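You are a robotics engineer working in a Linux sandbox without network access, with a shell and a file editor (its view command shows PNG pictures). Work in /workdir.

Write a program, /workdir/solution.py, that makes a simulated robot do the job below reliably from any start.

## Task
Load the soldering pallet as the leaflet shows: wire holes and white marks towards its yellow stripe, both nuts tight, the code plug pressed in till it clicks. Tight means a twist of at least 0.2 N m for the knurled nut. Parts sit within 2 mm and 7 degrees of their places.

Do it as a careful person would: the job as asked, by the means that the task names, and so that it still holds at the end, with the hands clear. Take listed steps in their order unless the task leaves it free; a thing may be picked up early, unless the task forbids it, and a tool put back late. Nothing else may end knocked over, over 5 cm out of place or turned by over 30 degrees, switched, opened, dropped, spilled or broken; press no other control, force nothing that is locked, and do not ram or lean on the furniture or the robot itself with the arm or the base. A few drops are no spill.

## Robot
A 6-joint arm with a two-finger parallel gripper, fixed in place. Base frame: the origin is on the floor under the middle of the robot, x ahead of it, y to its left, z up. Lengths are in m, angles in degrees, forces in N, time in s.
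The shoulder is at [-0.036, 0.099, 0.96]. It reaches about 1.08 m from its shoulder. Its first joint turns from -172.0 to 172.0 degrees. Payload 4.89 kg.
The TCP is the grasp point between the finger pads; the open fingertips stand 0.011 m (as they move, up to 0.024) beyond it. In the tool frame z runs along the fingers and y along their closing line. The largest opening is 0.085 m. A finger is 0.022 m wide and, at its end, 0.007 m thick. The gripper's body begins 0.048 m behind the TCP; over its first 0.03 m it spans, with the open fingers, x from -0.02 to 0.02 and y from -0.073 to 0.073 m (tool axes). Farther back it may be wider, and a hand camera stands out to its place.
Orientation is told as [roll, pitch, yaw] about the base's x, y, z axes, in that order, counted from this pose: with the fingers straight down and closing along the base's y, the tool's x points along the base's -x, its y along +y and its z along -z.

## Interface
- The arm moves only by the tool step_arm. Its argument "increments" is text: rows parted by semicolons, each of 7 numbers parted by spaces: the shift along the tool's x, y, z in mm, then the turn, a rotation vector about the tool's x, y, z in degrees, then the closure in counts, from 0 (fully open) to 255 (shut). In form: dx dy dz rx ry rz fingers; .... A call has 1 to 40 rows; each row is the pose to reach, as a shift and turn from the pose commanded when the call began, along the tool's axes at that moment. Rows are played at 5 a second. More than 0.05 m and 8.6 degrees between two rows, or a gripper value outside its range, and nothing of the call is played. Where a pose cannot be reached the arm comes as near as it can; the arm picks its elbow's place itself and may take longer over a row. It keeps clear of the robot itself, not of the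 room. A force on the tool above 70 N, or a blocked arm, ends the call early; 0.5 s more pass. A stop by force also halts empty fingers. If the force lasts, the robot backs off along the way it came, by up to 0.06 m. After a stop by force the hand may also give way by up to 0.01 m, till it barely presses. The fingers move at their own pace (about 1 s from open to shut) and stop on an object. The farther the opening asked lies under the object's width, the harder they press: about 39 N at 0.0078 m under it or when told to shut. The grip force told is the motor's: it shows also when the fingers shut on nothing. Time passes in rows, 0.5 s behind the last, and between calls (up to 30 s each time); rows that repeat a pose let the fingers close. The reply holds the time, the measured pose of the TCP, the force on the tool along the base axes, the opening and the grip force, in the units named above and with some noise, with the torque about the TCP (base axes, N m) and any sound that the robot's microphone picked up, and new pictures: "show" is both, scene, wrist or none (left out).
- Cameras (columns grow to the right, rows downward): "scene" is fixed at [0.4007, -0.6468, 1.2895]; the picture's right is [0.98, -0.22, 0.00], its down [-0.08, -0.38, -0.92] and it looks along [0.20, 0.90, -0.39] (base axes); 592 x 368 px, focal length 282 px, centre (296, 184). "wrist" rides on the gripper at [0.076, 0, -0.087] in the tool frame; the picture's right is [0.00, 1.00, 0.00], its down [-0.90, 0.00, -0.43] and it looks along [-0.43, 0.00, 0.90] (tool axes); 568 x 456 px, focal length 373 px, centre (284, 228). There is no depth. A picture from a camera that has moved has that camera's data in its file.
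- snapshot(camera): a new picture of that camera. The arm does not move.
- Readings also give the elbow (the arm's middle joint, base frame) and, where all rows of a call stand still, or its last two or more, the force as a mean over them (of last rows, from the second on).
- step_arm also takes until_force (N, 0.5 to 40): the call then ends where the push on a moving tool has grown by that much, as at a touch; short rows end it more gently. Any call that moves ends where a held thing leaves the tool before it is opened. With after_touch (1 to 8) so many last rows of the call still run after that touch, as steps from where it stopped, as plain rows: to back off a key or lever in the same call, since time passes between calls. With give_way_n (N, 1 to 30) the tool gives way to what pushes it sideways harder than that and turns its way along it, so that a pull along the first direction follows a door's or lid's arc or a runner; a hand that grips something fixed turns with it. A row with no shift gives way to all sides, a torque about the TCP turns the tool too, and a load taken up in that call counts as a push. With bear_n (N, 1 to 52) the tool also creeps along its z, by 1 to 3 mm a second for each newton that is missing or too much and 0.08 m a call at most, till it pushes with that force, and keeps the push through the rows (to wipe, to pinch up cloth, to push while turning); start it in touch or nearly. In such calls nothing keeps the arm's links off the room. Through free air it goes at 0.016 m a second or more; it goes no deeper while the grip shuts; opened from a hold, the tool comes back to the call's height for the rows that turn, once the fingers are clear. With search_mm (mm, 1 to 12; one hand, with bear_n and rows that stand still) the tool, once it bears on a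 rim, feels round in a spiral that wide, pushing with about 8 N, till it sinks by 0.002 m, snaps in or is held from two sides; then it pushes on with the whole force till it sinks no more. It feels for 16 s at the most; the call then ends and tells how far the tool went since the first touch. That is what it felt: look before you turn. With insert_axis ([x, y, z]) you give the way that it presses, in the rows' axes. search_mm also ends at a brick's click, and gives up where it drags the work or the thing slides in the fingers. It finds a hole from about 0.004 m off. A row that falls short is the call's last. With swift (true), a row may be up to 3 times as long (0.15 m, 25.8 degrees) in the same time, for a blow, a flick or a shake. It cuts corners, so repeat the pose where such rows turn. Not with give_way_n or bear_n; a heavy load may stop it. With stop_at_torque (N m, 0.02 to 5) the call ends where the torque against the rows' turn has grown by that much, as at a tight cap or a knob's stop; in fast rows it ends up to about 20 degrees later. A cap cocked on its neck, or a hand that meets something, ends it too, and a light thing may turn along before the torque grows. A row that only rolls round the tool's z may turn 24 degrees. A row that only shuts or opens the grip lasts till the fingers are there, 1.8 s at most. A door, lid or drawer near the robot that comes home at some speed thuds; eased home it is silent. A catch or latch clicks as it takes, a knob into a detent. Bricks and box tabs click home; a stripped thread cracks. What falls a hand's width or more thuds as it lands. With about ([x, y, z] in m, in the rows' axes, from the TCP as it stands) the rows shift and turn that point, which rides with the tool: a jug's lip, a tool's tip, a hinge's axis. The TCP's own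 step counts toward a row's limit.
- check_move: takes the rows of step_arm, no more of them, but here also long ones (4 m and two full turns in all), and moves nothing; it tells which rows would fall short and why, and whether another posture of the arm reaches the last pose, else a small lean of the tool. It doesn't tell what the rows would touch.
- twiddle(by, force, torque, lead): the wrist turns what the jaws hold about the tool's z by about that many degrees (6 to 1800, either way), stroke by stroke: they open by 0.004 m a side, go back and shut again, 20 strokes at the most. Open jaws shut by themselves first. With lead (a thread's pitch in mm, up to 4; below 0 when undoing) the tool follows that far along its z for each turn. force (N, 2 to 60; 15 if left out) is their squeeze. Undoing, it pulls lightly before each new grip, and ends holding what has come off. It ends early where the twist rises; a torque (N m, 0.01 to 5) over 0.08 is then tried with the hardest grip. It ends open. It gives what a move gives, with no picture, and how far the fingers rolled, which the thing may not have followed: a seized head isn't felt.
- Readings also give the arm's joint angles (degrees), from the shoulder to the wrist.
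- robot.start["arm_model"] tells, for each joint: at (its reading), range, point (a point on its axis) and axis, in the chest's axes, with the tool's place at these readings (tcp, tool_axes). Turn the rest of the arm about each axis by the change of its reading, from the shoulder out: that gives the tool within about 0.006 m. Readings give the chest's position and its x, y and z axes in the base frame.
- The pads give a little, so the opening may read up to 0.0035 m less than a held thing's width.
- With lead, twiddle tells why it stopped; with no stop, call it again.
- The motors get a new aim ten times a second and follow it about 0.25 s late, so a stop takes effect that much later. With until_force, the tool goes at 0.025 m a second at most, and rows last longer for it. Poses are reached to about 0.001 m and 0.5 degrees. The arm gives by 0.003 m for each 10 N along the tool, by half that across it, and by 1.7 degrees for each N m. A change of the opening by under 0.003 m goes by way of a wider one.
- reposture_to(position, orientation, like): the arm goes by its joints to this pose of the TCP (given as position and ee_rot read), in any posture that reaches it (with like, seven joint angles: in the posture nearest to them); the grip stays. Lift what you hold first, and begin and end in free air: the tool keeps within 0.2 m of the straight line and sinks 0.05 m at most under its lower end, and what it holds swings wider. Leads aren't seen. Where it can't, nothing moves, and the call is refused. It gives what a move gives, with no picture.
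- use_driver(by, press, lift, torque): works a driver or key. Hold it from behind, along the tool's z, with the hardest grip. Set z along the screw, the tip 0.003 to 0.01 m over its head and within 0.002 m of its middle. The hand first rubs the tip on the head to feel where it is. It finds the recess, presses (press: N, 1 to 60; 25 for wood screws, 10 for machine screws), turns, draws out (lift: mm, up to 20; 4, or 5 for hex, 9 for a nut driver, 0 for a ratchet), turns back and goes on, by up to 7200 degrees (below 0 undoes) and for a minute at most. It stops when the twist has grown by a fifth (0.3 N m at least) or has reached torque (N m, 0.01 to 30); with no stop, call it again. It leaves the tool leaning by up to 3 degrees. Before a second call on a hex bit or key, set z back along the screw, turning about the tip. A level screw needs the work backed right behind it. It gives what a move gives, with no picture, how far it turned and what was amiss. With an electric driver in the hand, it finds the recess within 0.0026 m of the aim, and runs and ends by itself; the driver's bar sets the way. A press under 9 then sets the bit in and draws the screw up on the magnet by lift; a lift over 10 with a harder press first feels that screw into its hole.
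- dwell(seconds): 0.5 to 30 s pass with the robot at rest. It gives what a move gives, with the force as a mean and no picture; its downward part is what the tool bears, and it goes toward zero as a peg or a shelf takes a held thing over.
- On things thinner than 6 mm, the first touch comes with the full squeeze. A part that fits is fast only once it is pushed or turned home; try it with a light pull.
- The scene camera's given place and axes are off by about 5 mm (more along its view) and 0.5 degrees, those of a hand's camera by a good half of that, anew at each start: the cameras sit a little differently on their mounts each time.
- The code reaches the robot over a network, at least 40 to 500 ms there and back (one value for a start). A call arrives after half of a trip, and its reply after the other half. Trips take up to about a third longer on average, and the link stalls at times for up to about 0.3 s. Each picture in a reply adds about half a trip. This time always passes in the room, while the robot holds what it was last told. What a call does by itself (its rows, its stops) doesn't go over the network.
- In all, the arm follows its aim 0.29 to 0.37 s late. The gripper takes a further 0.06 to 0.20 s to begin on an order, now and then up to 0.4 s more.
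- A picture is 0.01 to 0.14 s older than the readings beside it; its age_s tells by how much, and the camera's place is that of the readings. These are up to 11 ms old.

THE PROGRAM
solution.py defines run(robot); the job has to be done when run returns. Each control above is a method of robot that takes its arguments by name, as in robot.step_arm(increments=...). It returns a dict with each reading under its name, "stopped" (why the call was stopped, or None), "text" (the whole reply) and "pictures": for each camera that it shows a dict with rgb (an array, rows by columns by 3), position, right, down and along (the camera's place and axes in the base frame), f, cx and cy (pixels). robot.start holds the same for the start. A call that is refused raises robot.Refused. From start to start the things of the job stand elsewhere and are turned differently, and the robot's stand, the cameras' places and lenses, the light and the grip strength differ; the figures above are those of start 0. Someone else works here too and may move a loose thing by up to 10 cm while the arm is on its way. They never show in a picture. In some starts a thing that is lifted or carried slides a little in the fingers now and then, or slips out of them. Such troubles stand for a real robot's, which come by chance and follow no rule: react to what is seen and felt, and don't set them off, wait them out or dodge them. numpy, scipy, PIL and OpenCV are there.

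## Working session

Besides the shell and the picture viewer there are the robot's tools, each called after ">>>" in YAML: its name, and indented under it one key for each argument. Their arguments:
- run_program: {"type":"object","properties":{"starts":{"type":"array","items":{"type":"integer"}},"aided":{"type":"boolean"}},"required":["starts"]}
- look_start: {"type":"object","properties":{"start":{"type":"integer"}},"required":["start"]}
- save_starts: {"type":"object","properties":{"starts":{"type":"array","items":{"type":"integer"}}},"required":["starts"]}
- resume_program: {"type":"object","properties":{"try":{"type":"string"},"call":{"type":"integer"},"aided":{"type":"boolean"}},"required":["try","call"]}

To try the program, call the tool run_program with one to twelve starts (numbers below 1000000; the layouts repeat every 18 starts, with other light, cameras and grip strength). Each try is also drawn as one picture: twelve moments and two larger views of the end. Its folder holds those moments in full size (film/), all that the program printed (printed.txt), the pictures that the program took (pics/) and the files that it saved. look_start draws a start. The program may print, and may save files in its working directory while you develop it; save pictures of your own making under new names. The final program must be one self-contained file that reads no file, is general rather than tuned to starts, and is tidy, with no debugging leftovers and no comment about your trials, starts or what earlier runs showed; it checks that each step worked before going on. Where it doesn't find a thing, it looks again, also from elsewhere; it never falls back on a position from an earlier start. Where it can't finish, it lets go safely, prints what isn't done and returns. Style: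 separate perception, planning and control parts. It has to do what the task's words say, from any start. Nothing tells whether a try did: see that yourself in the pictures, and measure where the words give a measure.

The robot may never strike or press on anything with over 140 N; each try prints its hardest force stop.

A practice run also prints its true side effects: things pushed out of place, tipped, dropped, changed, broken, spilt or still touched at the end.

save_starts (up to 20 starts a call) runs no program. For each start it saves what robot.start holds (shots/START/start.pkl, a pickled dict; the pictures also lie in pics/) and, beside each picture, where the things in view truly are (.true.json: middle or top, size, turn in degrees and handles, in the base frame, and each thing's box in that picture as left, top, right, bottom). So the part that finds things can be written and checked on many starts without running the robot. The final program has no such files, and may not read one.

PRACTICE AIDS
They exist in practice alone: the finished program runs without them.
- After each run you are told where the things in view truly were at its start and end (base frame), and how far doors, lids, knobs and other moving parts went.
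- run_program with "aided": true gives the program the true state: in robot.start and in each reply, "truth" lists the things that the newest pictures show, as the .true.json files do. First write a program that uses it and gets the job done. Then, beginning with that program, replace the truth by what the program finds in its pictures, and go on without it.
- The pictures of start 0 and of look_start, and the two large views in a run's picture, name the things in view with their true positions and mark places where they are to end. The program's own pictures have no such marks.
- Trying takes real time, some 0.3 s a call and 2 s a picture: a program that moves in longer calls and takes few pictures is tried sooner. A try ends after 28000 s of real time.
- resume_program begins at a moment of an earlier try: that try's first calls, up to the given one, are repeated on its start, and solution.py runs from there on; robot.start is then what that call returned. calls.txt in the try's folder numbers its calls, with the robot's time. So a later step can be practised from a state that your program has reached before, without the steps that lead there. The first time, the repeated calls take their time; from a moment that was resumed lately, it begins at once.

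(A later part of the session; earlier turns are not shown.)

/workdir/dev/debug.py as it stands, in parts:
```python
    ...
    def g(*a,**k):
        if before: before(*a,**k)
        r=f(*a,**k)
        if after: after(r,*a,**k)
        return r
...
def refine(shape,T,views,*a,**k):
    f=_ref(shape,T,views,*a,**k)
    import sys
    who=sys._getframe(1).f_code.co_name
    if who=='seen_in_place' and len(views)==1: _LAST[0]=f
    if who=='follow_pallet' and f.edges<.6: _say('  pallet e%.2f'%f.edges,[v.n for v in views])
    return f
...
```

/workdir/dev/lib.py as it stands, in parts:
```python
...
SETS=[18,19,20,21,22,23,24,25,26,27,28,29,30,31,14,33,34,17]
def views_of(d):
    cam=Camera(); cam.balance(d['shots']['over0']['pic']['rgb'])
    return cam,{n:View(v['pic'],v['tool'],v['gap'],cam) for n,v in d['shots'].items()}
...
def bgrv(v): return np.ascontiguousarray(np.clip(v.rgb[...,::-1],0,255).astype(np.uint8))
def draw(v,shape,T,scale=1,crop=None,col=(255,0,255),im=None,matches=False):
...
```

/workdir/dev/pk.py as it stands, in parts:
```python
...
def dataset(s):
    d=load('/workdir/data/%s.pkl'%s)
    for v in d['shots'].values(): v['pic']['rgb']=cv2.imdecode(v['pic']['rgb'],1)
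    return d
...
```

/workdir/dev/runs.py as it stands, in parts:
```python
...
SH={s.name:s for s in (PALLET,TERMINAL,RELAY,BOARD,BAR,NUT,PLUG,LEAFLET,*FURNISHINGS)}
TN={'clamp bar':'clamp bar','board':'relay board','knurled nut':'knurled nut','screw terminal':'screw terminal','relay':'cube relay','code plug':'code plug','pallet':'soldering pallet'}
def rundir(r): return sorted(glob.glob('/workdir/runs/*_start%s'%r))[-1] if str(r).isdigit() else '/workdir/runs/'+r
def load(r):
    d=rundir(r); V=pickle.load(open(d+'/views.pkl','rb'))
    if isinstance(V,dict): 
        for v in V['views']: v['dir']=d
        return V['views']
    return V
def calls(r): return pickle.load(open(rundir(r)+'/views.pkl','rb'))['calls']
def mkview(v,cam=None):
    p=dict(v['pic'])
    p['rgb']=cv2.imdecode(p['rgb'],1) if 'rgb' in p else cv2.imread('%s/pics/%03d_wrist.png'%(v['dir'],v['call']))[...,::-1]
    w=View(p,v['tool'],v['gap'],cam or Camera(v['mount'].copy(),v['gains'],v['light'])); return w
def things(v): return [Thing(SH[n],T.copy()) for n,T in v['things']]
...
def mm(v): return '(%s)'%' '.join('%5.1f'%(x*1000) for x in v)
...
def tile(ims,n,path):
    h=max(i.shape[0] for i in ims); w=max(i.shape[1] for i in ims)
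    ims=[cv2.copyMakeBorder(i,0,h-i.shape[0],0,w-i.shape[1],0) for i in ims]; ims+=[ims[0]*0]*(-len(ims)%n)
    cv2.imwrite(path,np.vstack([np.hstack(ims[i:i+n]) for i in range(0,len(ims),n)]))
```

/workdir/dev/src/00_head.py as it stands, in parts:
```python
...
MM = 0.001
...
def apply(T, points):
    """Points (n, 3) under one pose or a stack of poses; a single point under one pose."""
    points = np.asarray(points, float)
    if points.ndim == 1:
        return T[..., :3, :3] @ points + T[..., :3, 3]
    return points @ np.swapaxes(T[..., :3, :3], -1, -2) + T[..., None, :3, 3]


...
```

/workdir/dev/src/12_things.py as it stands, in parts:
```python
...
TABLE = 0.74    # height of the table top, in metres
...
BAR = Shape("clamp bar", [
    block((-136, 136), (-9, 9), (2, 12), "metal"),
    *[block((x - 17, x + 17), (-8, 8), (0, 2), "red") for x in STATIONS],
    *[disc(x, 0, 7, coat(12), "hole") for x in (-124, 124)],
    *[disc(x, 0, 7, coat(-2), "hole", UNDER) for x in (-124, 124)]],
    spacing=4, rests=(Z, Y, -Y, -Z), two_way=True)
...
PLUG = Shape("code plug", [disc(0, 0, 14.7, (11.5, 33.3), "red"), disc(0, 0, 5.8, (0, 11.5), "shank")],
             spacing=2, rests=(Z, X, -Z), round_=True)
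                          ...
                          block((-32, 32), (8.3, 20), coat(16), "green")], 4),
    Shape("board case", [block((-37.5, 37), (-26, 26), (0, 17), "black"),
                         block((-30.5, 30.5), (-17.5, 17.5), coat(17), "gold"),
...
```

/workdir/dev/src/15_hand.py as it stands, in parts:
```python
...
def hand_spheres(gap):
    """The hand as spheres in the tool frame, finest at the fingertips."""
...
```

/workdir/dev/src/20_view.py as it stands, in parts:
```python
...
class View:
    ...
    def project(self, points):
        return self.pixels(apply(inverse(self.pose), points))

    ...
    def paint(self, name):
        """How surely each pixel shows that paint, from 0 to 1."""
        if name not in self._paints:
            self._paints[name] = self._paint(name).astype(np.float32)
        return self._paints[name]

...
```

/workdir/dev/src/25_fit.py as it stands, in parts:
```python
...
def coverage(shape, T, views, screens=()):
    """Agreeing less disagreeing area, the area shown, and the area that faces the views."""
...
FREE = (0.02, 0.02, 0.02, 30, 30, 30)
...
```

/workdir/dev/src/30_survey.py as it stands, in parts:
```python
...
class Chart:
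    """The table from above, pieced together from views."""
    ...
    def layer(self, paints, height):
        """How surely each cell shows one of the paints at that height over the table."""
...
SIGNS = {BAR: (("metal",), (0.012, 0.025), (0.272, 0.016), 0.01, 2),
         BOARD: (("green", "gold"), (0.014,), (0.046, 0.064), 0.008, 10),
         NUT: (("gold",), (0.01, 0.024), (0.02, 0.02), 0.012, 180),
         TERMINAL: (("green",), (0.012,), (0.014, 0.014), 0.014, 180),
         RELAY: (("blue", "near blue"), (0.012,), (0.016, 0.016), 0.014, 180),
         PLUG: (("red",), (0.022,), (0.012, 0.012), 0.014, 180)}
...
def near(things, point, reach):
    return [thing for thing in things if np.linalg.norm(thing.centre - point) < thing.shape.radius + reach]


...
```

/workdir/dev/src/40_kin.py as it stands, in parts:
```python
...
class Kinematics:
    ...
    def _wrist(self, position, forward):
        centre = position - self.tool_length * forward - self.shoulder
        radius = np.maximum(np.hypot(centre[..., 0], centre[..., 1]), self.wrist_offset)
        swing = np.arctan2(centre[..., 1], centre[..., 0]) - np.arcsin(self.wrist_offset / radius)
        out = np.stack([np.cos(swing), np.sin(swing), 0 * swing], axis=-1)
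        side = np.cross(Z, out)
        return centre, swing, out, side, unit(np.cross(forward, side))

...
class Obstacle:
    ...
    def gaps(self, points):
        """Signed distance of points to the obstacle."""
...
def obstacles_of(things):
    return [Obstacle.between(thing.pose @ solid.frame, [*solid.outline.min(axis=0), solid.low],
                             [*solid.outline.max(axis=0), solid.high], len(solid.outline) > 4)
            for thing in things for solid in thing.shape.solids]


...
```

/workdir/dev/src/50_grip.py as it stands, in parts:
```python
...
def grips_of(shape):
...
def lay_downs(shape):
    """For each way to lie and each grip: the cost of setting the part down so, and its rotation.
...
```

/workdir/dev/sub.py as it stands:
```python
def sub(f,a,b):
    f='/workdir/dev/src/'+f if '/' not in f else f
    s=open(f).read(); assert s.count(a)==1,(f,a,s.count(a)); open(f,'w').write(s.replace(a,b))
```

View /workdir/view/a.png

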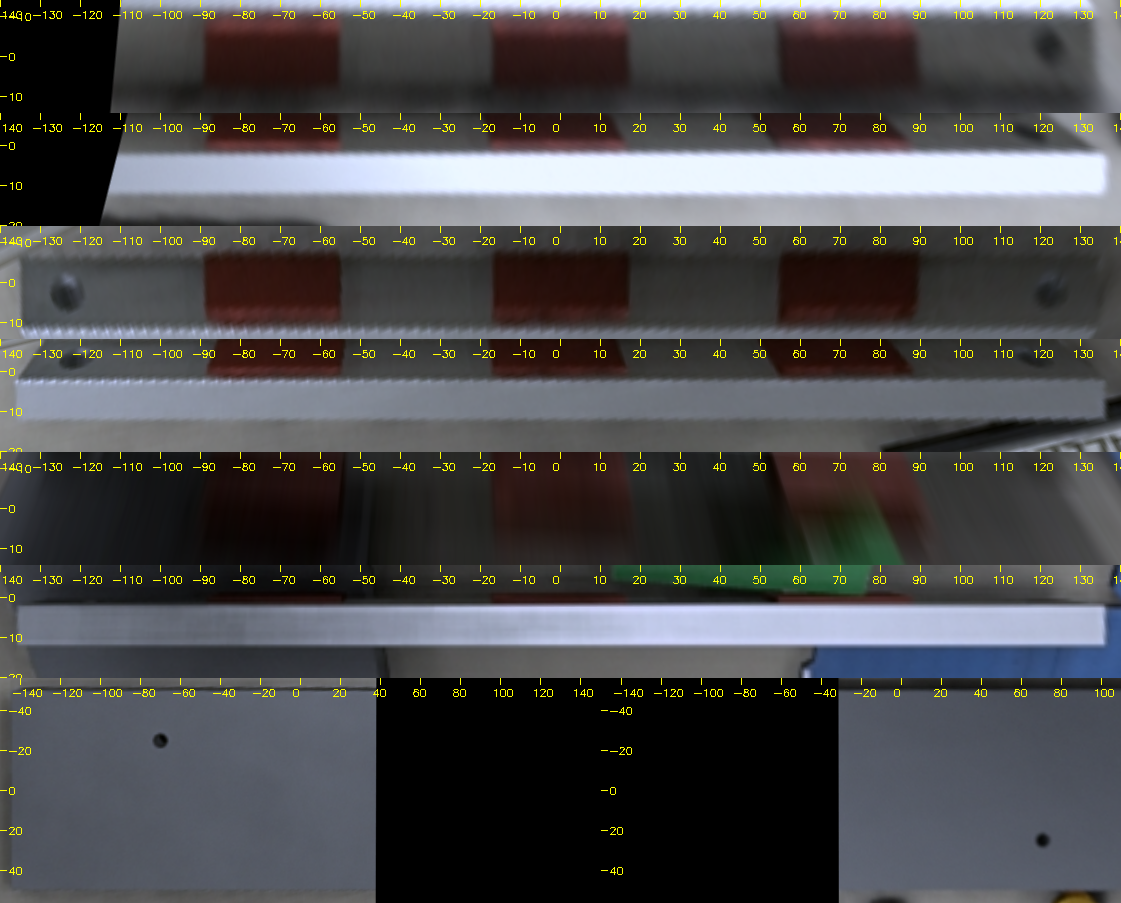

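```bash
cd /workdir/dev; export OMP_NUM_THREADS=1 OPENBLAS_NUM_THREADS=1; python3 - <<'E'
from sub import sub
sub('runs.py',"        for v in V['views']: v['dir']=d\n","        fs=sorted(glob.glob(d+'/pics/*_wrist.png'),key=lambda f:int(os.path.basename(f).split('_')[0]))[1:]\n        for v,f in zip(V['views'],fs): v['file']=f\n")
sub('runs.py',"cv2.imread('%s/pics/%03d_wrist.png'%(v['dir'],v['call']))","cv2.imread(v['file'])")
E
cat sub.py; python3 - <<'E'
import pickle,glob
for s in list(range(20))+[33,36,1015]:
    d=pickle.load(open('/workdir/shots/%d/start.pkl'%s,'rb')); print(s,d['position'],d['ee_rot'],[round(x,2) for x in d['pictures']['scene']['position']])
E
ls /workdir/runs/012_start17/pics/*wrist.png | wc -l
```

```text
def sub(f,a,b):
    f='/workdir/dev/src/'+f if '/' not in f else f
    s=open(f).read(); assert s.count(a)==1,(f,a,s.count(a)); open(f,'w').write(s.replace(a,b))
0 [0.3314, 0.4515, 1.0182] [0.0, 0.1, 0.0] [np.float64(0.4), np.float64(-0.65), np.float64(1.29)]
1 [0.4369, -0.1301, 1.0717] [0.0, 0.0, 0.0] [np.float64(0.05), np.float64(0.65), np.float64(1.45)]
2 [0.5498, 0.1078, 1.0222] [0.0, 0.0, 0.0] [np.float64(0.22), np.float64(-0.65), np.float64(1.45)]
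3 [0.4244, 0.2038, 1.0023] [0.0, 0.0, 0.0] [np.float64(0.4), np.float64(0.5), np.float64(1.45)]
4 [0.1991, 0.4607, 1.0425] [0.0, 0.0, 0.0] [np.float64(0.4), np.float64(-0.65), np.float64(1.29)]
5 [0.4921, -0.0618, 1.002] [0.0, 0.0, 0.0] [np.float64(0.05), np.float64(0.65), np.float64(1.29)]
6 [0.0685, 0.541, 0.9918] [0.0, 0.0, 0.0] [np.float64(0.05), np.float64(-0.65), np.float64(1.29)]
7 [0.3696, 0.2686, 1.0206] [0.0, 0.1, 0.0] [np.float64(0.4), np.float64(0.5), np.float64(1.45)]
8 [0.1317, 0.6201, 0.9846] [0.0, 0.0, 0.0] [np.float64(0.4), np.float64(-0.5), np.float64(1.45)]
9 [0.5679, -0.0066, 1.0649] [0.0, 0.0, 0.0] [np.float64(0.22), np.float64(-0.5), np.float64(1.45)]
10 [0.3704, 0.2779, 1.0362] [0.0, 0.1, 0.0] [np.float64(0.05), np.float64(-0.5), np.float64(1.29)]
11 [0.3237, 0.5142, 0.9852] [0.0, 0.0, 0.0] [np.float64(0.05), np.float64(-0.5), np.float64(1.45)]
12 [0.5409, 0.1473, 1.0138] [0.1, 0.0, 0.0] [np.float64(0.05), np.float64(-0.65), np.float64(1.29)]
13 [0.5692, 0.2691, 1.0446] [0.0, 0.0, 0.0] [np.float64(0.05), np.float64(0.5), np.float64(1.45)]
14 [0.2089, 0.5774, 1.0841] [0.0, 0.0, 0.0] [np.float64(0.4), np.float64(-0.65), np.float64(1.45)]
15 [0.5059, 0.1212, 1.0721] [0.0, 0.0, 0.0] [np.float64(0.22), np.float64(-0.65), np.float64(1.45)]
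16 [0.5918, -0.1042, 0.9816] [0.0, 0.0, 0.0] [np.float64(0.22), np.float64(0.65), np.float64(1.29)]
17 [0.5498, 0.1079, 0.9991] [0.0, 0.0, 0.0] [np.float64(0.4), np.float64(0.5), np.float64(1.45)]
18 [0.4582, 0.2106, 1.0108] [0.0, 0.0, 0.0] [np.float64(0.22), np.float64(-0.5), np.float64(1.29)]
19 [0.4531, 0.2822, 1.0631] [0.0, 0.0, 0.0] [np.float64(0.05), np.float64(-0.65), np.float64(1.45)]
33 [0.5451, 0.13, 1.0435] [0.0, 0.0, 0.0] [np.float64(0.05), np.float64(-0.65), np.float64(1.45)]
36 [0.2891, 0.3804, 1.0079] [0.0, 0.0, 0.1] [np.float64(0.05), np.float64(-0.65), np.float64(1.45)]
1015 [0.2771, 0.4936, 1.0486] [0.0, 0.0, 0.0] [np.float64(0.22), np.float64(-0.65), np.float64(1.29)]
103Traceback (most recent call last):
  File "<stdin>", line 2, in <module>
  File "/workdir/dev/sub.py", line 3, in sub
    s=open(f).read(); assert s.count(a)==1,(f,a,s.count(a)); open(f,'w').write(s.replace(a,b))
      ~~~~^^^
FileNotFoundError: [Errno 2] No such file or directory: '/workdir/dev/src/runs.py'
```

```bash
cd /workdir/dev; export OMP_NUM_THREADS=1 OPENBLAS_NUM_THREADS=1; python3 - <<'E'
from sub import sub
sub('./runs.py',"        for v in V['views']: v['dir']=d\n","        fs=sorted(glob.glob(d+'/pics/*_wrist.png'),key=lambda f:int(os.path.basename(f).split('_')[0]))[1:]\n        for v,f in zip(V['views'],fs): v['file']=f\n")
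sub('./runs.py',"cv2.imread('%s/pics/%03d_wrist.png'%(v['dir'],v['call']))","cv2.imread(v['file'])")
E
cp -r src src_v1; cat > tmp.py <<'E'
from runs import *
import resource
cv2.setNumThreads(1)
print('base',resource.getrusage(0).ru_maxrss//1024)
V=load('012_start17')
for i in (3,15):
    w=mkview(V[i]); out=[]
    for n in ('clear','tint','light','neutral'):
        t=time.process_time(); a=getattr(w,n); out.append('%s %.0f %s'%(n,(time.process_time()-t)*1000,a.dtype))
    for n in sorted({p.paint for s in SH.values() for p in s.prisms}|{'near blue'}):
        t=time.process_time(); w.paint(n); out.append('%s %.0f'%(n,(time.process_time()-t)*1000))
    print(', '.join(out))
print(resource.getrusage(0).ru_maxrss//1024)
for s in SIGNS:
    t=time.process_time(); g=grips_of(s); t1=time.process_time(); lay_downs(s); print(s.name,len(g.tools),'%.1f %.1f'%(t1-t,time.process_time()-t1),resource.getrusage(0).ru_maxrss//1024)
print(len(hand_spheres(.03)))
E
python3 tmp.py
```

```text
base 87
clear 2 float32, tint 11 complex64, light 17 float32, neutral 10 float32, black 1, blue 1, bore 1, brown 1, gold 5, green 2, grey 0, hole 1, metal 4, near blue 1, pin 0, red 3, rest 1, shank 0, sheet 1, table 1, white 0
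clear 1 float32, tint 8 complex64, light 15 float32, neutral 8 float32, black 1, blue 1, bore 1, brown 1, gold 4, green 1, grey 0, hole 1, metal 5, near blue 1, pin 0, red 2, rest 0, shank 0, sheet 0, table 0, white 0
126
clamp bar 17632 0.7 1.1 175
board 15100 0.5 0.5 193
knurled nut 1948 0.1 0.1 193
screw terminal 18848 1.0 2.5 225
relay 19068 1.0 3.2 232
code plug 3400 0.1 0.2 232
333
```

```bash
cd /workdir/dev; export OMP_NUM_THREADS=1 OPENBLAS_NUM_THREADS=1; cat > tmp.py <<'E'
from runs import *
V=load('012_start17'); W=load('012_start1'); ims=[]
for L,i in ((V,18),(V,19),(V,26),(W,18),(W,26),(W,31)):
    v=L[i]; w=mkview(v); T=w.tool@v['held'][1]; ims.append(draw(w,PLUG,T,2.5,75))
for L,i in ((V,72),(V,73),(V,74)):
    v=L[i]; w=mkview(v); T=[T for n,T in L[75]['things'] if n=='clamp bar'][0]; ims.append(draw(w,BAR,T,1.25,150))
v=V[75]; w=mkview(v); ims.append(draw(w,BAR,T,1.25,150))
tile(ims,4,'/workdir/view/a.png')
X15=load('012_start15')
for L,idx,name in ((X15,(3,4,5,6,74,75,76,77),'code plug'),(X15,(1,2,3,4,5,6,7,8,60,61),'board case'),(V,(2,3,77,80),'relay board')):
    for i in idx: print(name,i,[(t['centre'],t['yaw']) for t in L[i]['truth'] if t['name']==name])
    print([ (n,mm(apply(T,SH[n].middle))) for n,T in L[idx[-1]]['things'] if n==name.replace('relay ','')])
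E
python3 tmp.py
```

```text
code plug 3 [([0.791, 0.195, 0.757], -26.0)]
code plug 4 [([0.791, 0.195, 0.757], -26.0)]
code plug 5 [([0.791, 0.195, 0.757], -26.0)]
code plug 6 [([0.791, 0.195, 0.757], -26.0)]
code plug 74 [([0.791, 0.195, 0.757], -26.0)]
code plug 75 [([0.791, 0.195, 0.757], -26.0)]
code plug 76 [([0.791, 0.195, 0.757], -26.0)]
code plug 77 [([0.791, 0.195, 0.757], -26.0)]
[('code plug', '(791.2 195.1 756.3)')]
board case 1 []
board case 2 []
board case 3 [([0.755, -0.04, 0.748], -6.0)]
board case 4 [([0.755, -0.04, 0.748], -6.0)]
board case 5 [([0.755, -0.04, 0.748], -6.0)]
board case 6 [([0.755, -0.04, 0.748], -6.0)]
board case 7 []
board case 8 []
board case 60 []
board case 61 []
[('board case', '(359.1 377.9 748.5)')]
relay board 2 [([0.601, 0.511, 0.754], -95.0), ([0.594, 0.431, 0.754], 85.0), ([0.587, 0.352, 0.754], -95.0)]
relay board 3 [([0.601, 0.511, 0.754], -95.0), ([0.594, 0.431, 0.754], 85.0), ([0.587, 0.352, 0.754], -95.0)]
relay board 77 [([0.601, 0.511, 0.754], -95.0), ([0.594, 0.431, 0.754], 85.0), ([0.587, 0.352, 0.754], -95.0)]
relay board 80 [([0.601, 0.511, 0.754], -95.0), ([0.594, 0.431, 0.754], 85.0), ([0.587, 0.352, 0.754], -95.0)]
[('board', '(594.5 431.3 753.8)'), ('board', '(601.4 510.8 753.7)'), ('board', '(587.5 352.0 753.7)')]
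```

View /workdir/view/a.png

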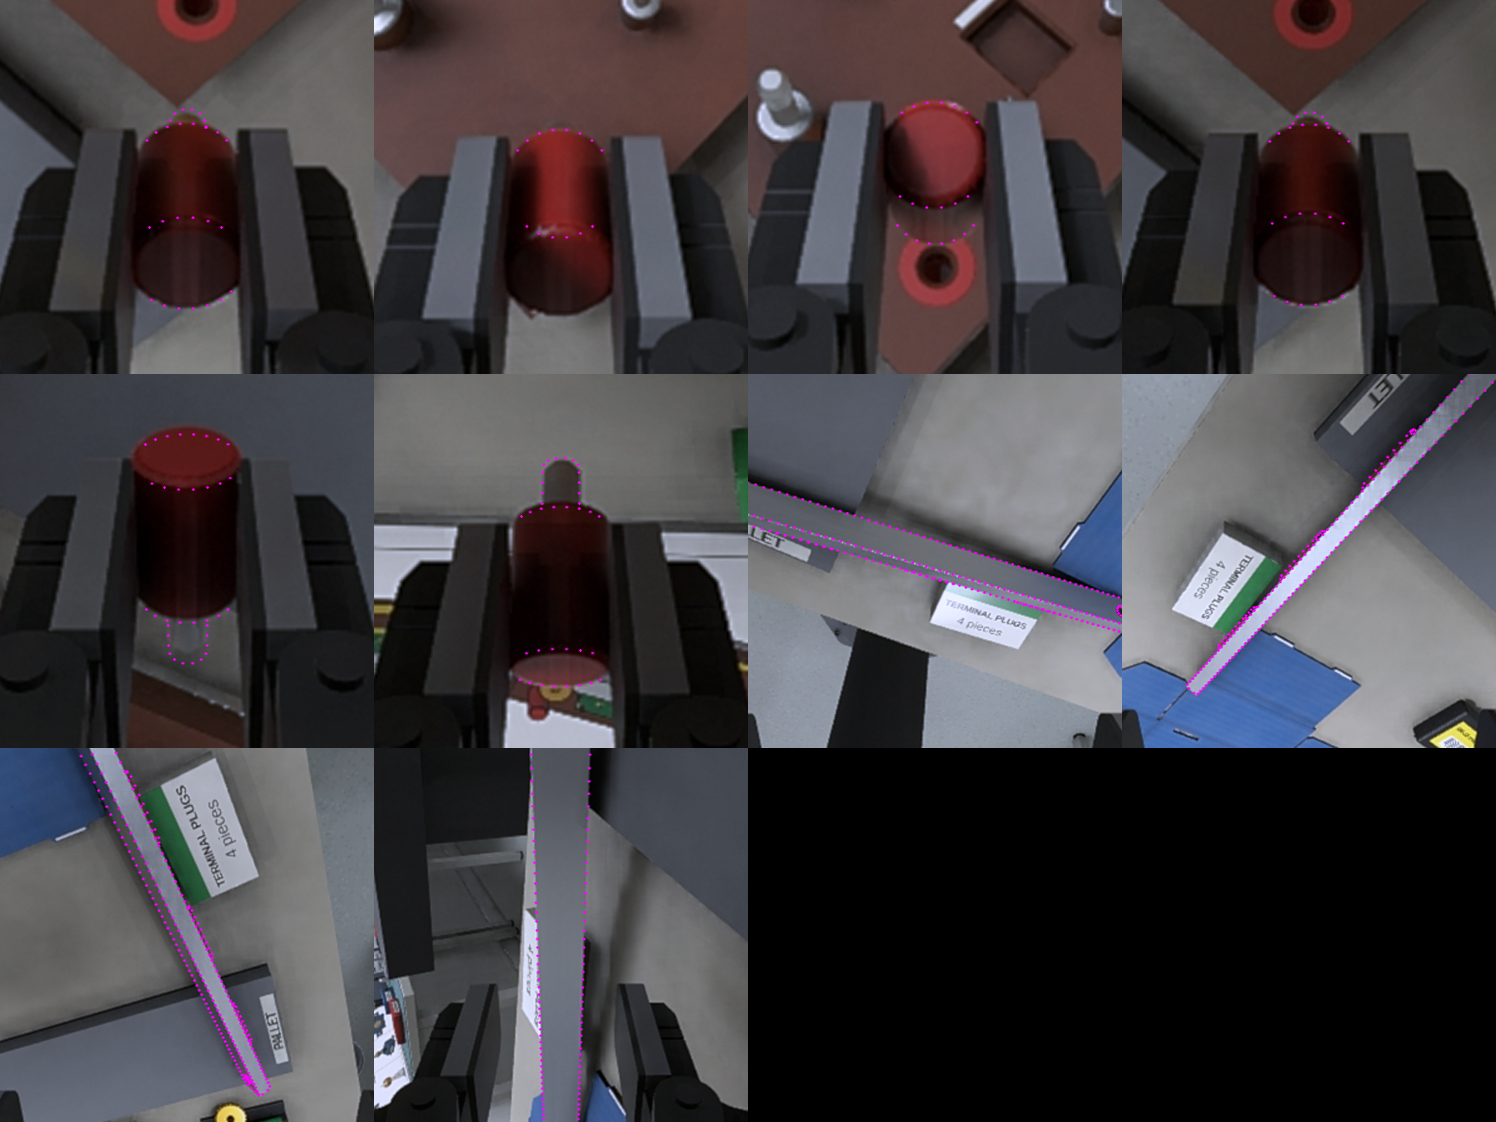

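```bash
cd /workdir/dev; export OMP_NUM_THREADS=1 OPENBLAS_NUM_THREADS=1; cat > tmp.py <<'E'
from runs import *
V=load('012_start17'); C=calls('012_start17')
for c in C:
    r=c['reply']
    if 760<r['clock']<905 and r['stopped']:
        T=c['pose']; sp=hand_spheres(round(r['finger_gap'],4)); P=apply(T,sp[:,:3]); h=P[:,2]-sp[:,3]-TABLE; k=np.argsort(h)[:3]
        print(r['clock'],r['stopped'][:150],r['wrist_force'],r['wrist_torque'],'lowest',mm(h[k]),[mm(sp[i]) for i in k])
        v=[v for v in V if v['clock']<r['clock']][-1]
        for t in things(v):
            g=np.min([o.gaps(P)-sp[:,3] for o in obstacles_of([t])],axis=0)
            if g.min()<.01: print('   ',t.shape.name,'%.1f'%(g.min()*1000),mm(sp[g.argmin()]),mm(t.centre))
        print([ (t['name'],t['centre'],t['foot_top_z']) for t in v['truth'] if 'carton' in t['name'] or 'mail' in t['name']or 'bar' in t['name']])
C=calls('012_start15')
for c in C:
    r=c['reply']
    if 406<r['clock']<436: print(r['clock'],c['args'].get('increments','')[-50:],r['position'],r['finger_gap'],r['grip_force'],r['wrist_force'])
E
python3 tmp.py
```

```text
784.7 stopped in row 15: the force on the tool changed by as much as was asked; the commanded pose now lies on the row's line, as far along as the tool got [-0.1, -0.6, 0.1] [-0.02, 0.02, -0.01] lowest ( -1.9  -1.8  -1.6) ['( -8.0  29.2  18.2   0.0)', '(  0.0  29.2  18.2   0.0)', '(  8.0  29.2  18.2   0.0)']
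    clamp bar 6.6 (-11.0  16.2  23.2   0.0) (567.3 122.4 760.5)Traceback (most recent call last):
  File "/workdir/dev/tmp.py", line 12, in <module>
    print([ (t['name'],t['centre'],t['foot_top_z']) for t in v['truth'] if 'carton' in t['name'] or 'mail' in t['name']or 'bar' in t['name']])
                                   ~^^^^^^^^^^^^^^
KeyError: 'foot_top_z'
```

View /workdir/runs/012_start17/film.png

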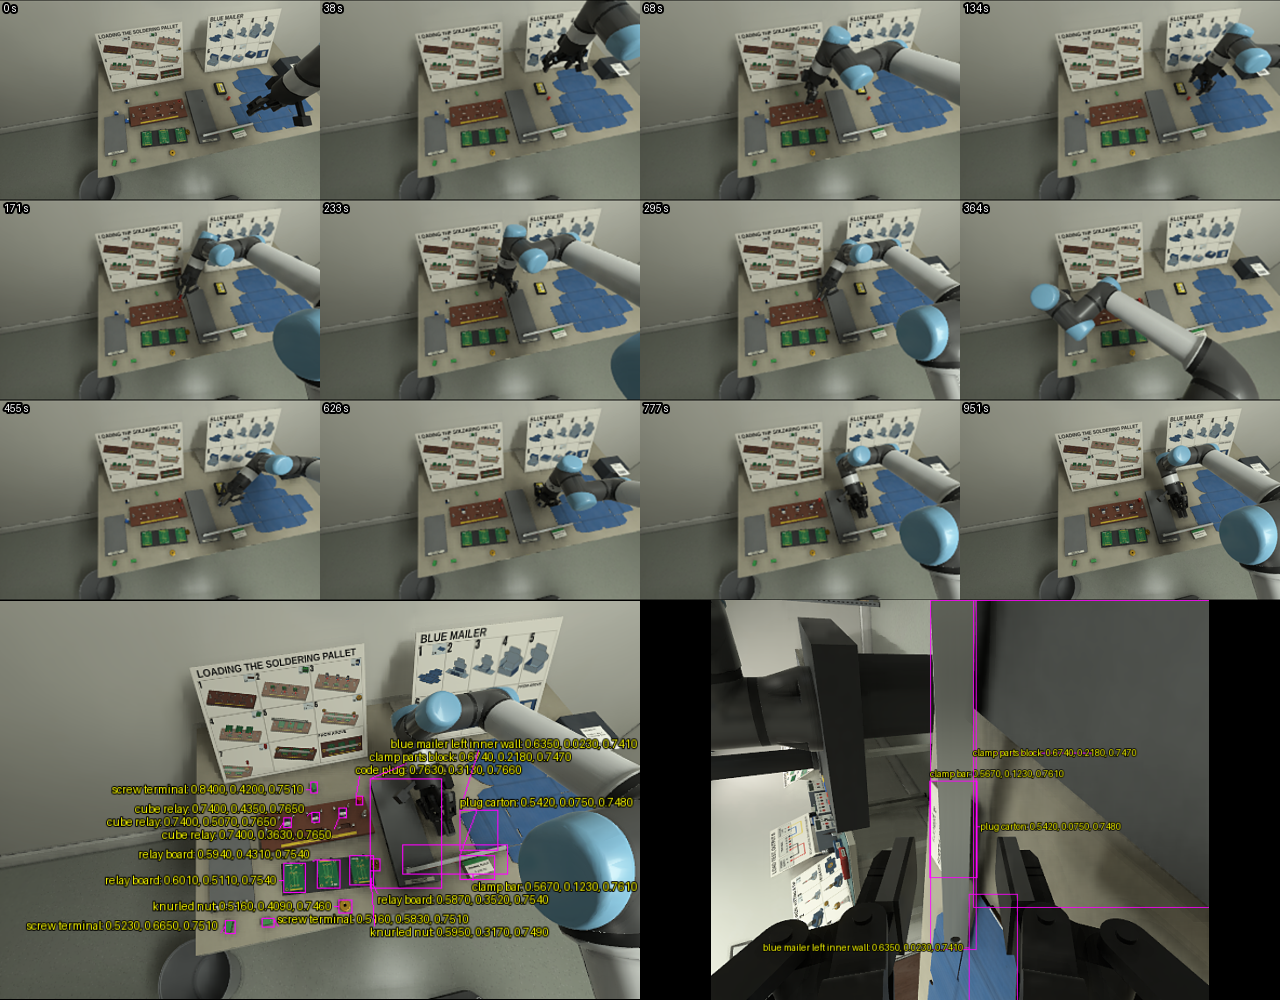

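```bash
cd /workdir/dev; export OMP_NUM_THREADS=1 OPENBLAS_NUM_THREADS=1; cat > tmp.py <<'E'
from runs import *
X15=load('012_start15'); V=load('012_start17')
for L,idx,name in ((X15,(76,75,77,74),'code plug'),(V,(80,77),'board')):
    vs=[mkview(L[i]) for i in idx]; th=things(L[max(idx)])
    for t in th:
        if t.shape.name==name:
            scr=near([o for o in th if o is not t],t.centre,t.shape.radius+.04)
            f=refine(t.shape,t.pose,vs,FREE,scr); print(name,'e%.2f a%.2f w%.2f'%(f.edges,f.area,f.in_view),mm(apply(f.pose,t.shape.middle)-t.centre),coverage(t.shape,t.pose,vs,scr))
ims=[]
for s in SETS:
    d=dataset(s); cam,W=views_of(d); cal=pickle.load(open('/workdir/data/cal.pkl','rb')); P=cal[s][1][:3,3]; cam.mount=cal[s][0]
    ch=Chart([W[n] for n in W if n.startswith('surv')],P[:2]+[-.34,-.58],P[:2]+[.22,.42])
    L=ch.layer(('table',),0.); im=cv2.cvtColor((L*255).astype(np.uint8),cv2.COLOR_GRAY2BGR)
    for t in d['truth']:
        c=np.round((np.array(t['centre'][:2])-ch.low)/ch.CELL).astype(int); cv2.circle(im,tuple(map(int,c)),3,(0,0,255),-1)
    ims.append(cv2.resize(im,None,fx=.6,fy=.6))
tile(ims,9,'/workdir/view/a.png')
E
python3 tmp.py
```

```text
code plug e0.93 a0.45 w0.96 ( -2.1   4.9   3.1) [0.00072863 0.0015959  0.00164269]
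board e0.69 a0.70 w1.00 ( -0.6  -1.5   0.7) [0.00277356 0.00398495 0.00398495]
board e0.65 a0.64 w1.00 ( -0.6  -9.3   5.5) [0.00238381 0.00352791 0.00352791]
board e0.72 a0.68 w1.00 ( -0.2  -1.3   1.8) [0.00305637 0.00449971 0.00452799]
```

View /workdir/view/a.png

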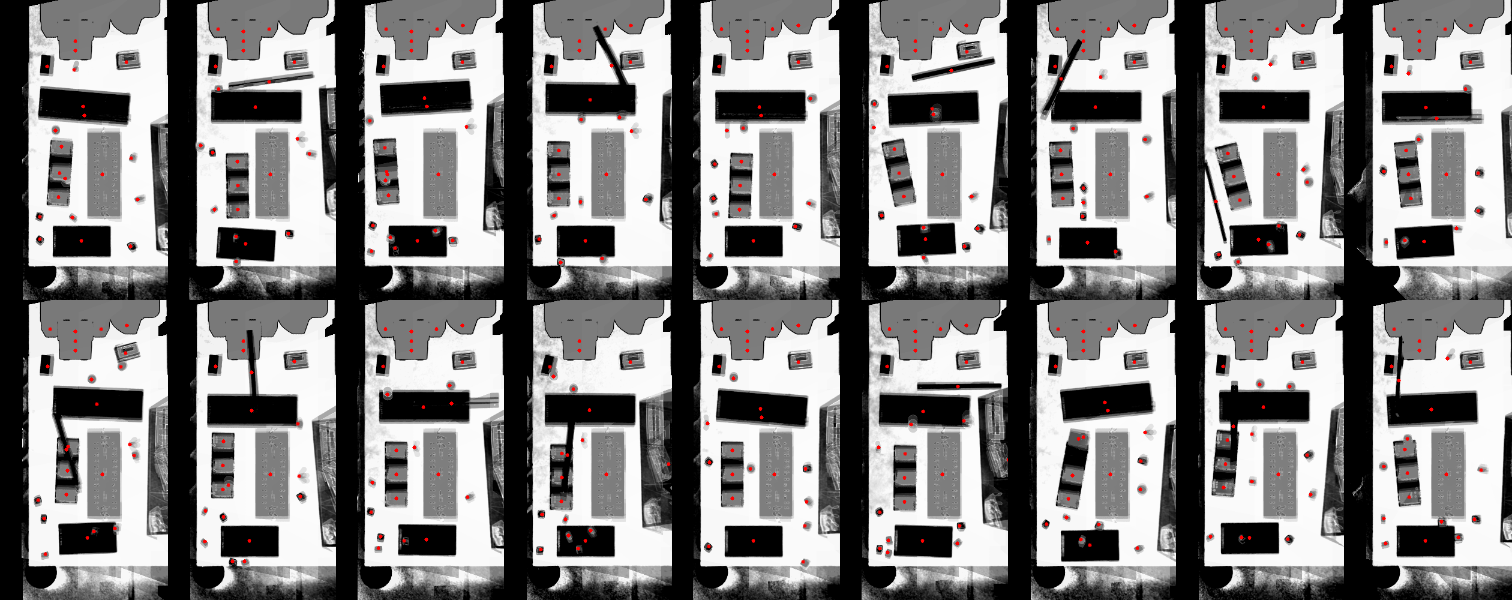

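```bash
cd /workdir/dev; export OMP_NUM_THREADS=1 OPENBLAS_NUM_THREADS=1; cat > tmp.py <<'E'
from runs import *
W=load('012_start1'); ims=[]
for i in (78,79,80,81,82,97,98,99):
    v=W[i]; w=mkview(v); pal=things(v)[0]; c=apply(pal.pose,np.array([-124,-5,52])*MM)
    im=cv2.resize(bgrv(w),None,fx=4,fy=4,interpolation=cv2.INTER_CUBIC); p=((w.project(c)+.5)*4).astype(int)
    im=cv2.convertScaleAbs(im,alpha=1.3)
    cv2.circle(im,tuple(map(int,p)),3,(255,0,255),-1); s=185
    ims.append(im[p[1]-s:p[1]+s,p[0]-s:p[0]+s]); print(i,[(t['name'],t['centre'],t.get('foot_top_z'),t['yaw'],t.get('tilt')) for t in v['truth'] if t['name'] in('knurled nut','soldering pallet')],mm(v['tool'][:3,3]),mm(c))
tile(ims,4,'/workdir/view/a.png')
for c in calls('012_start1'):
    r=c['reply']
    if 692<r['clock']<735 or 903<r['clock']<925: print(r['clock'],c['control'],{k:v for k,v in c['args'].items() if k not in('increments','insert_axis')},c['args'].get('increments','')[-45:],r['position'],r['wrist_force'],r['wrist_torque'],r['finger_gap'],str(r['stopped'])[:200])
E
python3 tmp.py
```

```text
78 [('knurled nut', [0.723, 0.507, 0.82], [0.813, 0.827], -91.0, 2), ('knurled nut', [0.493, 0.289, 0.746], [0.74, 0.753], -96.0, 0), ('soldering pallet', [0.725, 0.385, 0.766], [0.74, 0.792], -90.0, 0)] (722.7 506.8 843.8) (719.9 509.0 792.0)
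79 [('knurled nut', [0.723, 0.508, 0.805], [0.798, 0.812], -91.0, 2), ('knurled nut', [0.493, 0.289, 0.746], [0.74, 0.753], -96.0, 0), ('soldering pallet', [0.725, 0.385, 0.766], [0.74, 0.792], -90.0, 0)] (722.7 507.6 828.2) (719.9 509.0 792.0)
80 [('knurled nut', [0.721, 0.509, 0.8], [0.793, 0.806], -90.0, 0), ('knurled nut', [0.493, 0.289, 0.746], [0.74, 0.753], -96.0, 0), ('soldering pallet', [0.725, 0.385, 0.766], [0.74, 0.792], -90.0, 0)] (718.9 507.2 819.3) (719.9 509.0 792.0)
81 [('knurled nut', [0.687, 0.512, 0.766], [0.76, 0.773], 111.0, 180), ('knurled nut', [0.493, 0.289, 0.746], [0.74, 0.753], -96.0, 0), ('soldering pallet', [0.725, 0.385, 0.766], [0.74, 0.792], -90.0, 0)] (719.5 507.2 815.7) (719.9 509.0 792.0)
82 [('knurled nut', [0.687, 0.512, 0.766], [0.76, 0.773], 111.0, 180), ('knurled nut', [0.493, 0.289, 0.746], [0.74, 0.753], -96.0, 0), ('soldering pallet', [0.725, 0.385, 0.766], [0.74, 0.792], -90.0, 0)] (719.1 506.4 876.7) (719.9 509.0 792.0)
97 [('knurled nut', [0.718, 0.509, 0.818], [0.811, 0.825], -83.0, 1), ('knurled nut', [0.493, 0.289, 0.746], [0.74, 0.753], -96.0, 0), ('soldering pallet', [0.725, 0.385, 0.766], [0.74, 0.792], -90.0, 0)] (718.1 507.9 839.7) (719.9 509.0 792.0)
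98 [('knurled nut', [0.718, 0.509, 0.803], [0.796, 0.81], -83.0, 1), ('knurled nut', [0.493, 0.289, 0.746], [0.74, 0.753], -96.0, 0), ('soldering pallet', [0.725, 0.385, 0.766], [0.74, 0.792], -90.0, 0)] (718.2 507.9 825.1) (719.9 509.0 792.0)
99 [('knurled nut', [0.719, 0.509, 0.799], [0.793, 0.806], -82.0, 0), ('knurled nut', [0.493, 0.289, 0.746], [0.74, 0.753], -96.0, 0), ('soldering pallet', [0.724, 0.385, 0.766], [0.74, 0.792], -90.0, 0)] (719.0 511.8 809.9) (719.9 509.0 792.0)
692.2 step_arm {'show': 'wrist'} 0.000 0.000 0.000 0.000 0.000 0.000 201 [0.7227, 0.5076, 0.8282] [0.3, -0.3, -1.2] [0.0, -0.01, 0.01] 0.0253 None
693.8 step_arm {} 1.672 3.010 2.805 0.100 -0.000 -0.537 201 [0.718, 0.5082, 0.8259] [-0.4, 0.2, -0.4] [0.01, 0.0, 0.03] 0.0253 None
695.0 step_arm {} -1.254 -0.719 0.498 0.100 -0.001 -0.037 201 [0.7202, 0.5095, 0.8259] [0.4, 0.2, 0.4] [0.01, -0.06, -0.01] 0.0253 None
696.1 step_arm {} 1.222 -0.083 0.497 0.100 0.099 -0.036 201 [0.7195, 0.5082, 0.8238] [0.5, -0.6, 0.1] [-0.02, -0.01, 0.03] 0.0253 None
698.0 step_arm {'until_force': 4.0} 01; 0.000 -0.021 11.799 0.000 0.000 0.000 201 [0.7191, 0.508, 0.8206] [-0.2, -0.2, -2.2] [0.02, 0.02, 0.0] 0.0253 stopped in row 5: the force on the tool changed by as much as was asked; the commanded pose now lies on the row's line, as far along as the tool got
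708.2 step_arm {'bear_n': 8, 'search_mm': 3}  201; 0.000 0.000 0.000 0.000 0.000 0.000 201 [0.7176, 0.5064, 0.8167] [-2.3, -1.0, -0.3] [-0.03, 0.02, 0.0] 0.0253 stopped in row 4: it sank and bears again, or is held from two sides; the commanded pose is now the measured one
709.4 step_arm {} -0.017 0.003 -1.899 0.000 0.000 0.000 201 [0.7188, 0.5071, 0.8193] [0.2, 0.0, -0.8] [0.01, 0.01, 0.02] 0.0253 None
710.6 step_arm {'show': 'wrist'} 0.000 0.000 0.000 0.000 0.000 0.000 201 [0.7189, 0.5072, 0.8193] [0.4, 0.3, -0.9] [0.01, 0.01, -0.02] 0.0253 None
733.2 twiddle {'by': 1080, 'force': 25, 'lead': 1.0}  [0.7195, 0.5072, 0.8157] [-0.3, 0.4, 0.3] [-0.01, 0.0, 0.02] 0.0 the grip shut on nothing
734.3 step_arm {'show': 'wrist'} 0.000 0.000 0.000 0.000 0.000 0.000 255 [0.7195, 0.5072, 0.8157] [0.3, 0.0, -0.2] [0.03, 0.01, 0.03] 0.0 None
904.0 step_arm {} -0.019 -1.636 0.936 0.199 -0.203 0.274 201 [0.7201, 0.5082, 0.8236] [0.6, -0.5, -0.4] [-0.02, -0.03, 0.01] 0.0255 None
905.3 step_arm {} 0.274 0.266 -0.559 -0.001 0.298 -0.225 201 [0.7199, 0.5073, 0.8253] [1.5, 0.3, -1.4] [-0.02, -0.02, 0.0] 0.0255 None
906.5 step_arm {} -0.633 0.070 1.137 -0.301 -0.401 0.276 201 [0.7193, 0.5086, 0.8244] [-0.1, -0.5, -0.8] [-0.01, -0.02, -0.05] 0.0255 None
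908.5 step_arm {'until_force': 4.0} 201; 0.071 0.000 13.648 0.000 0.000 0.000 201 [0.7189, 0.5077, 0.8192] [-0.5, -0.3, -2.4] [-0.02, 0.07, -0.04] 0.026 stopped in row 5: the force on the tool changed by as much as was asked; the commanded pose now lies on the row's line, as far along as the tool got
919.0 step_arm {'bear_n': 8, 'search_mm': 3}  201; 0.000 0.000 0.000 0.000 0.000 0.000 201 [0.7191, 0.5124, 0.8076] [-0.8, 0.0, -0.9] [0.0, 0.05, -0.07] 0.0251 stopped in row 4: it sank and bears again, or is held from two sides; the commanded pose is now the measured one
920.3 step_arm {} 0.000 0.009 -1.758 0.000 0.000 0.000 201 [0.7191, 0.5118, 0.8101] [-0.4, 0.6, 0.8] [-0.01, -0.04, 0.01] 0.0251 None
921.5 step_arm {'show': 'wrist'} 0.000 0.000 0.000 0.000 0.000 0.000 201 [0.719, 0.5118, 0.8099] [1.3, 0.8, 0.2] [-0.03, 0.02, 0.0] 0.0251 None
```

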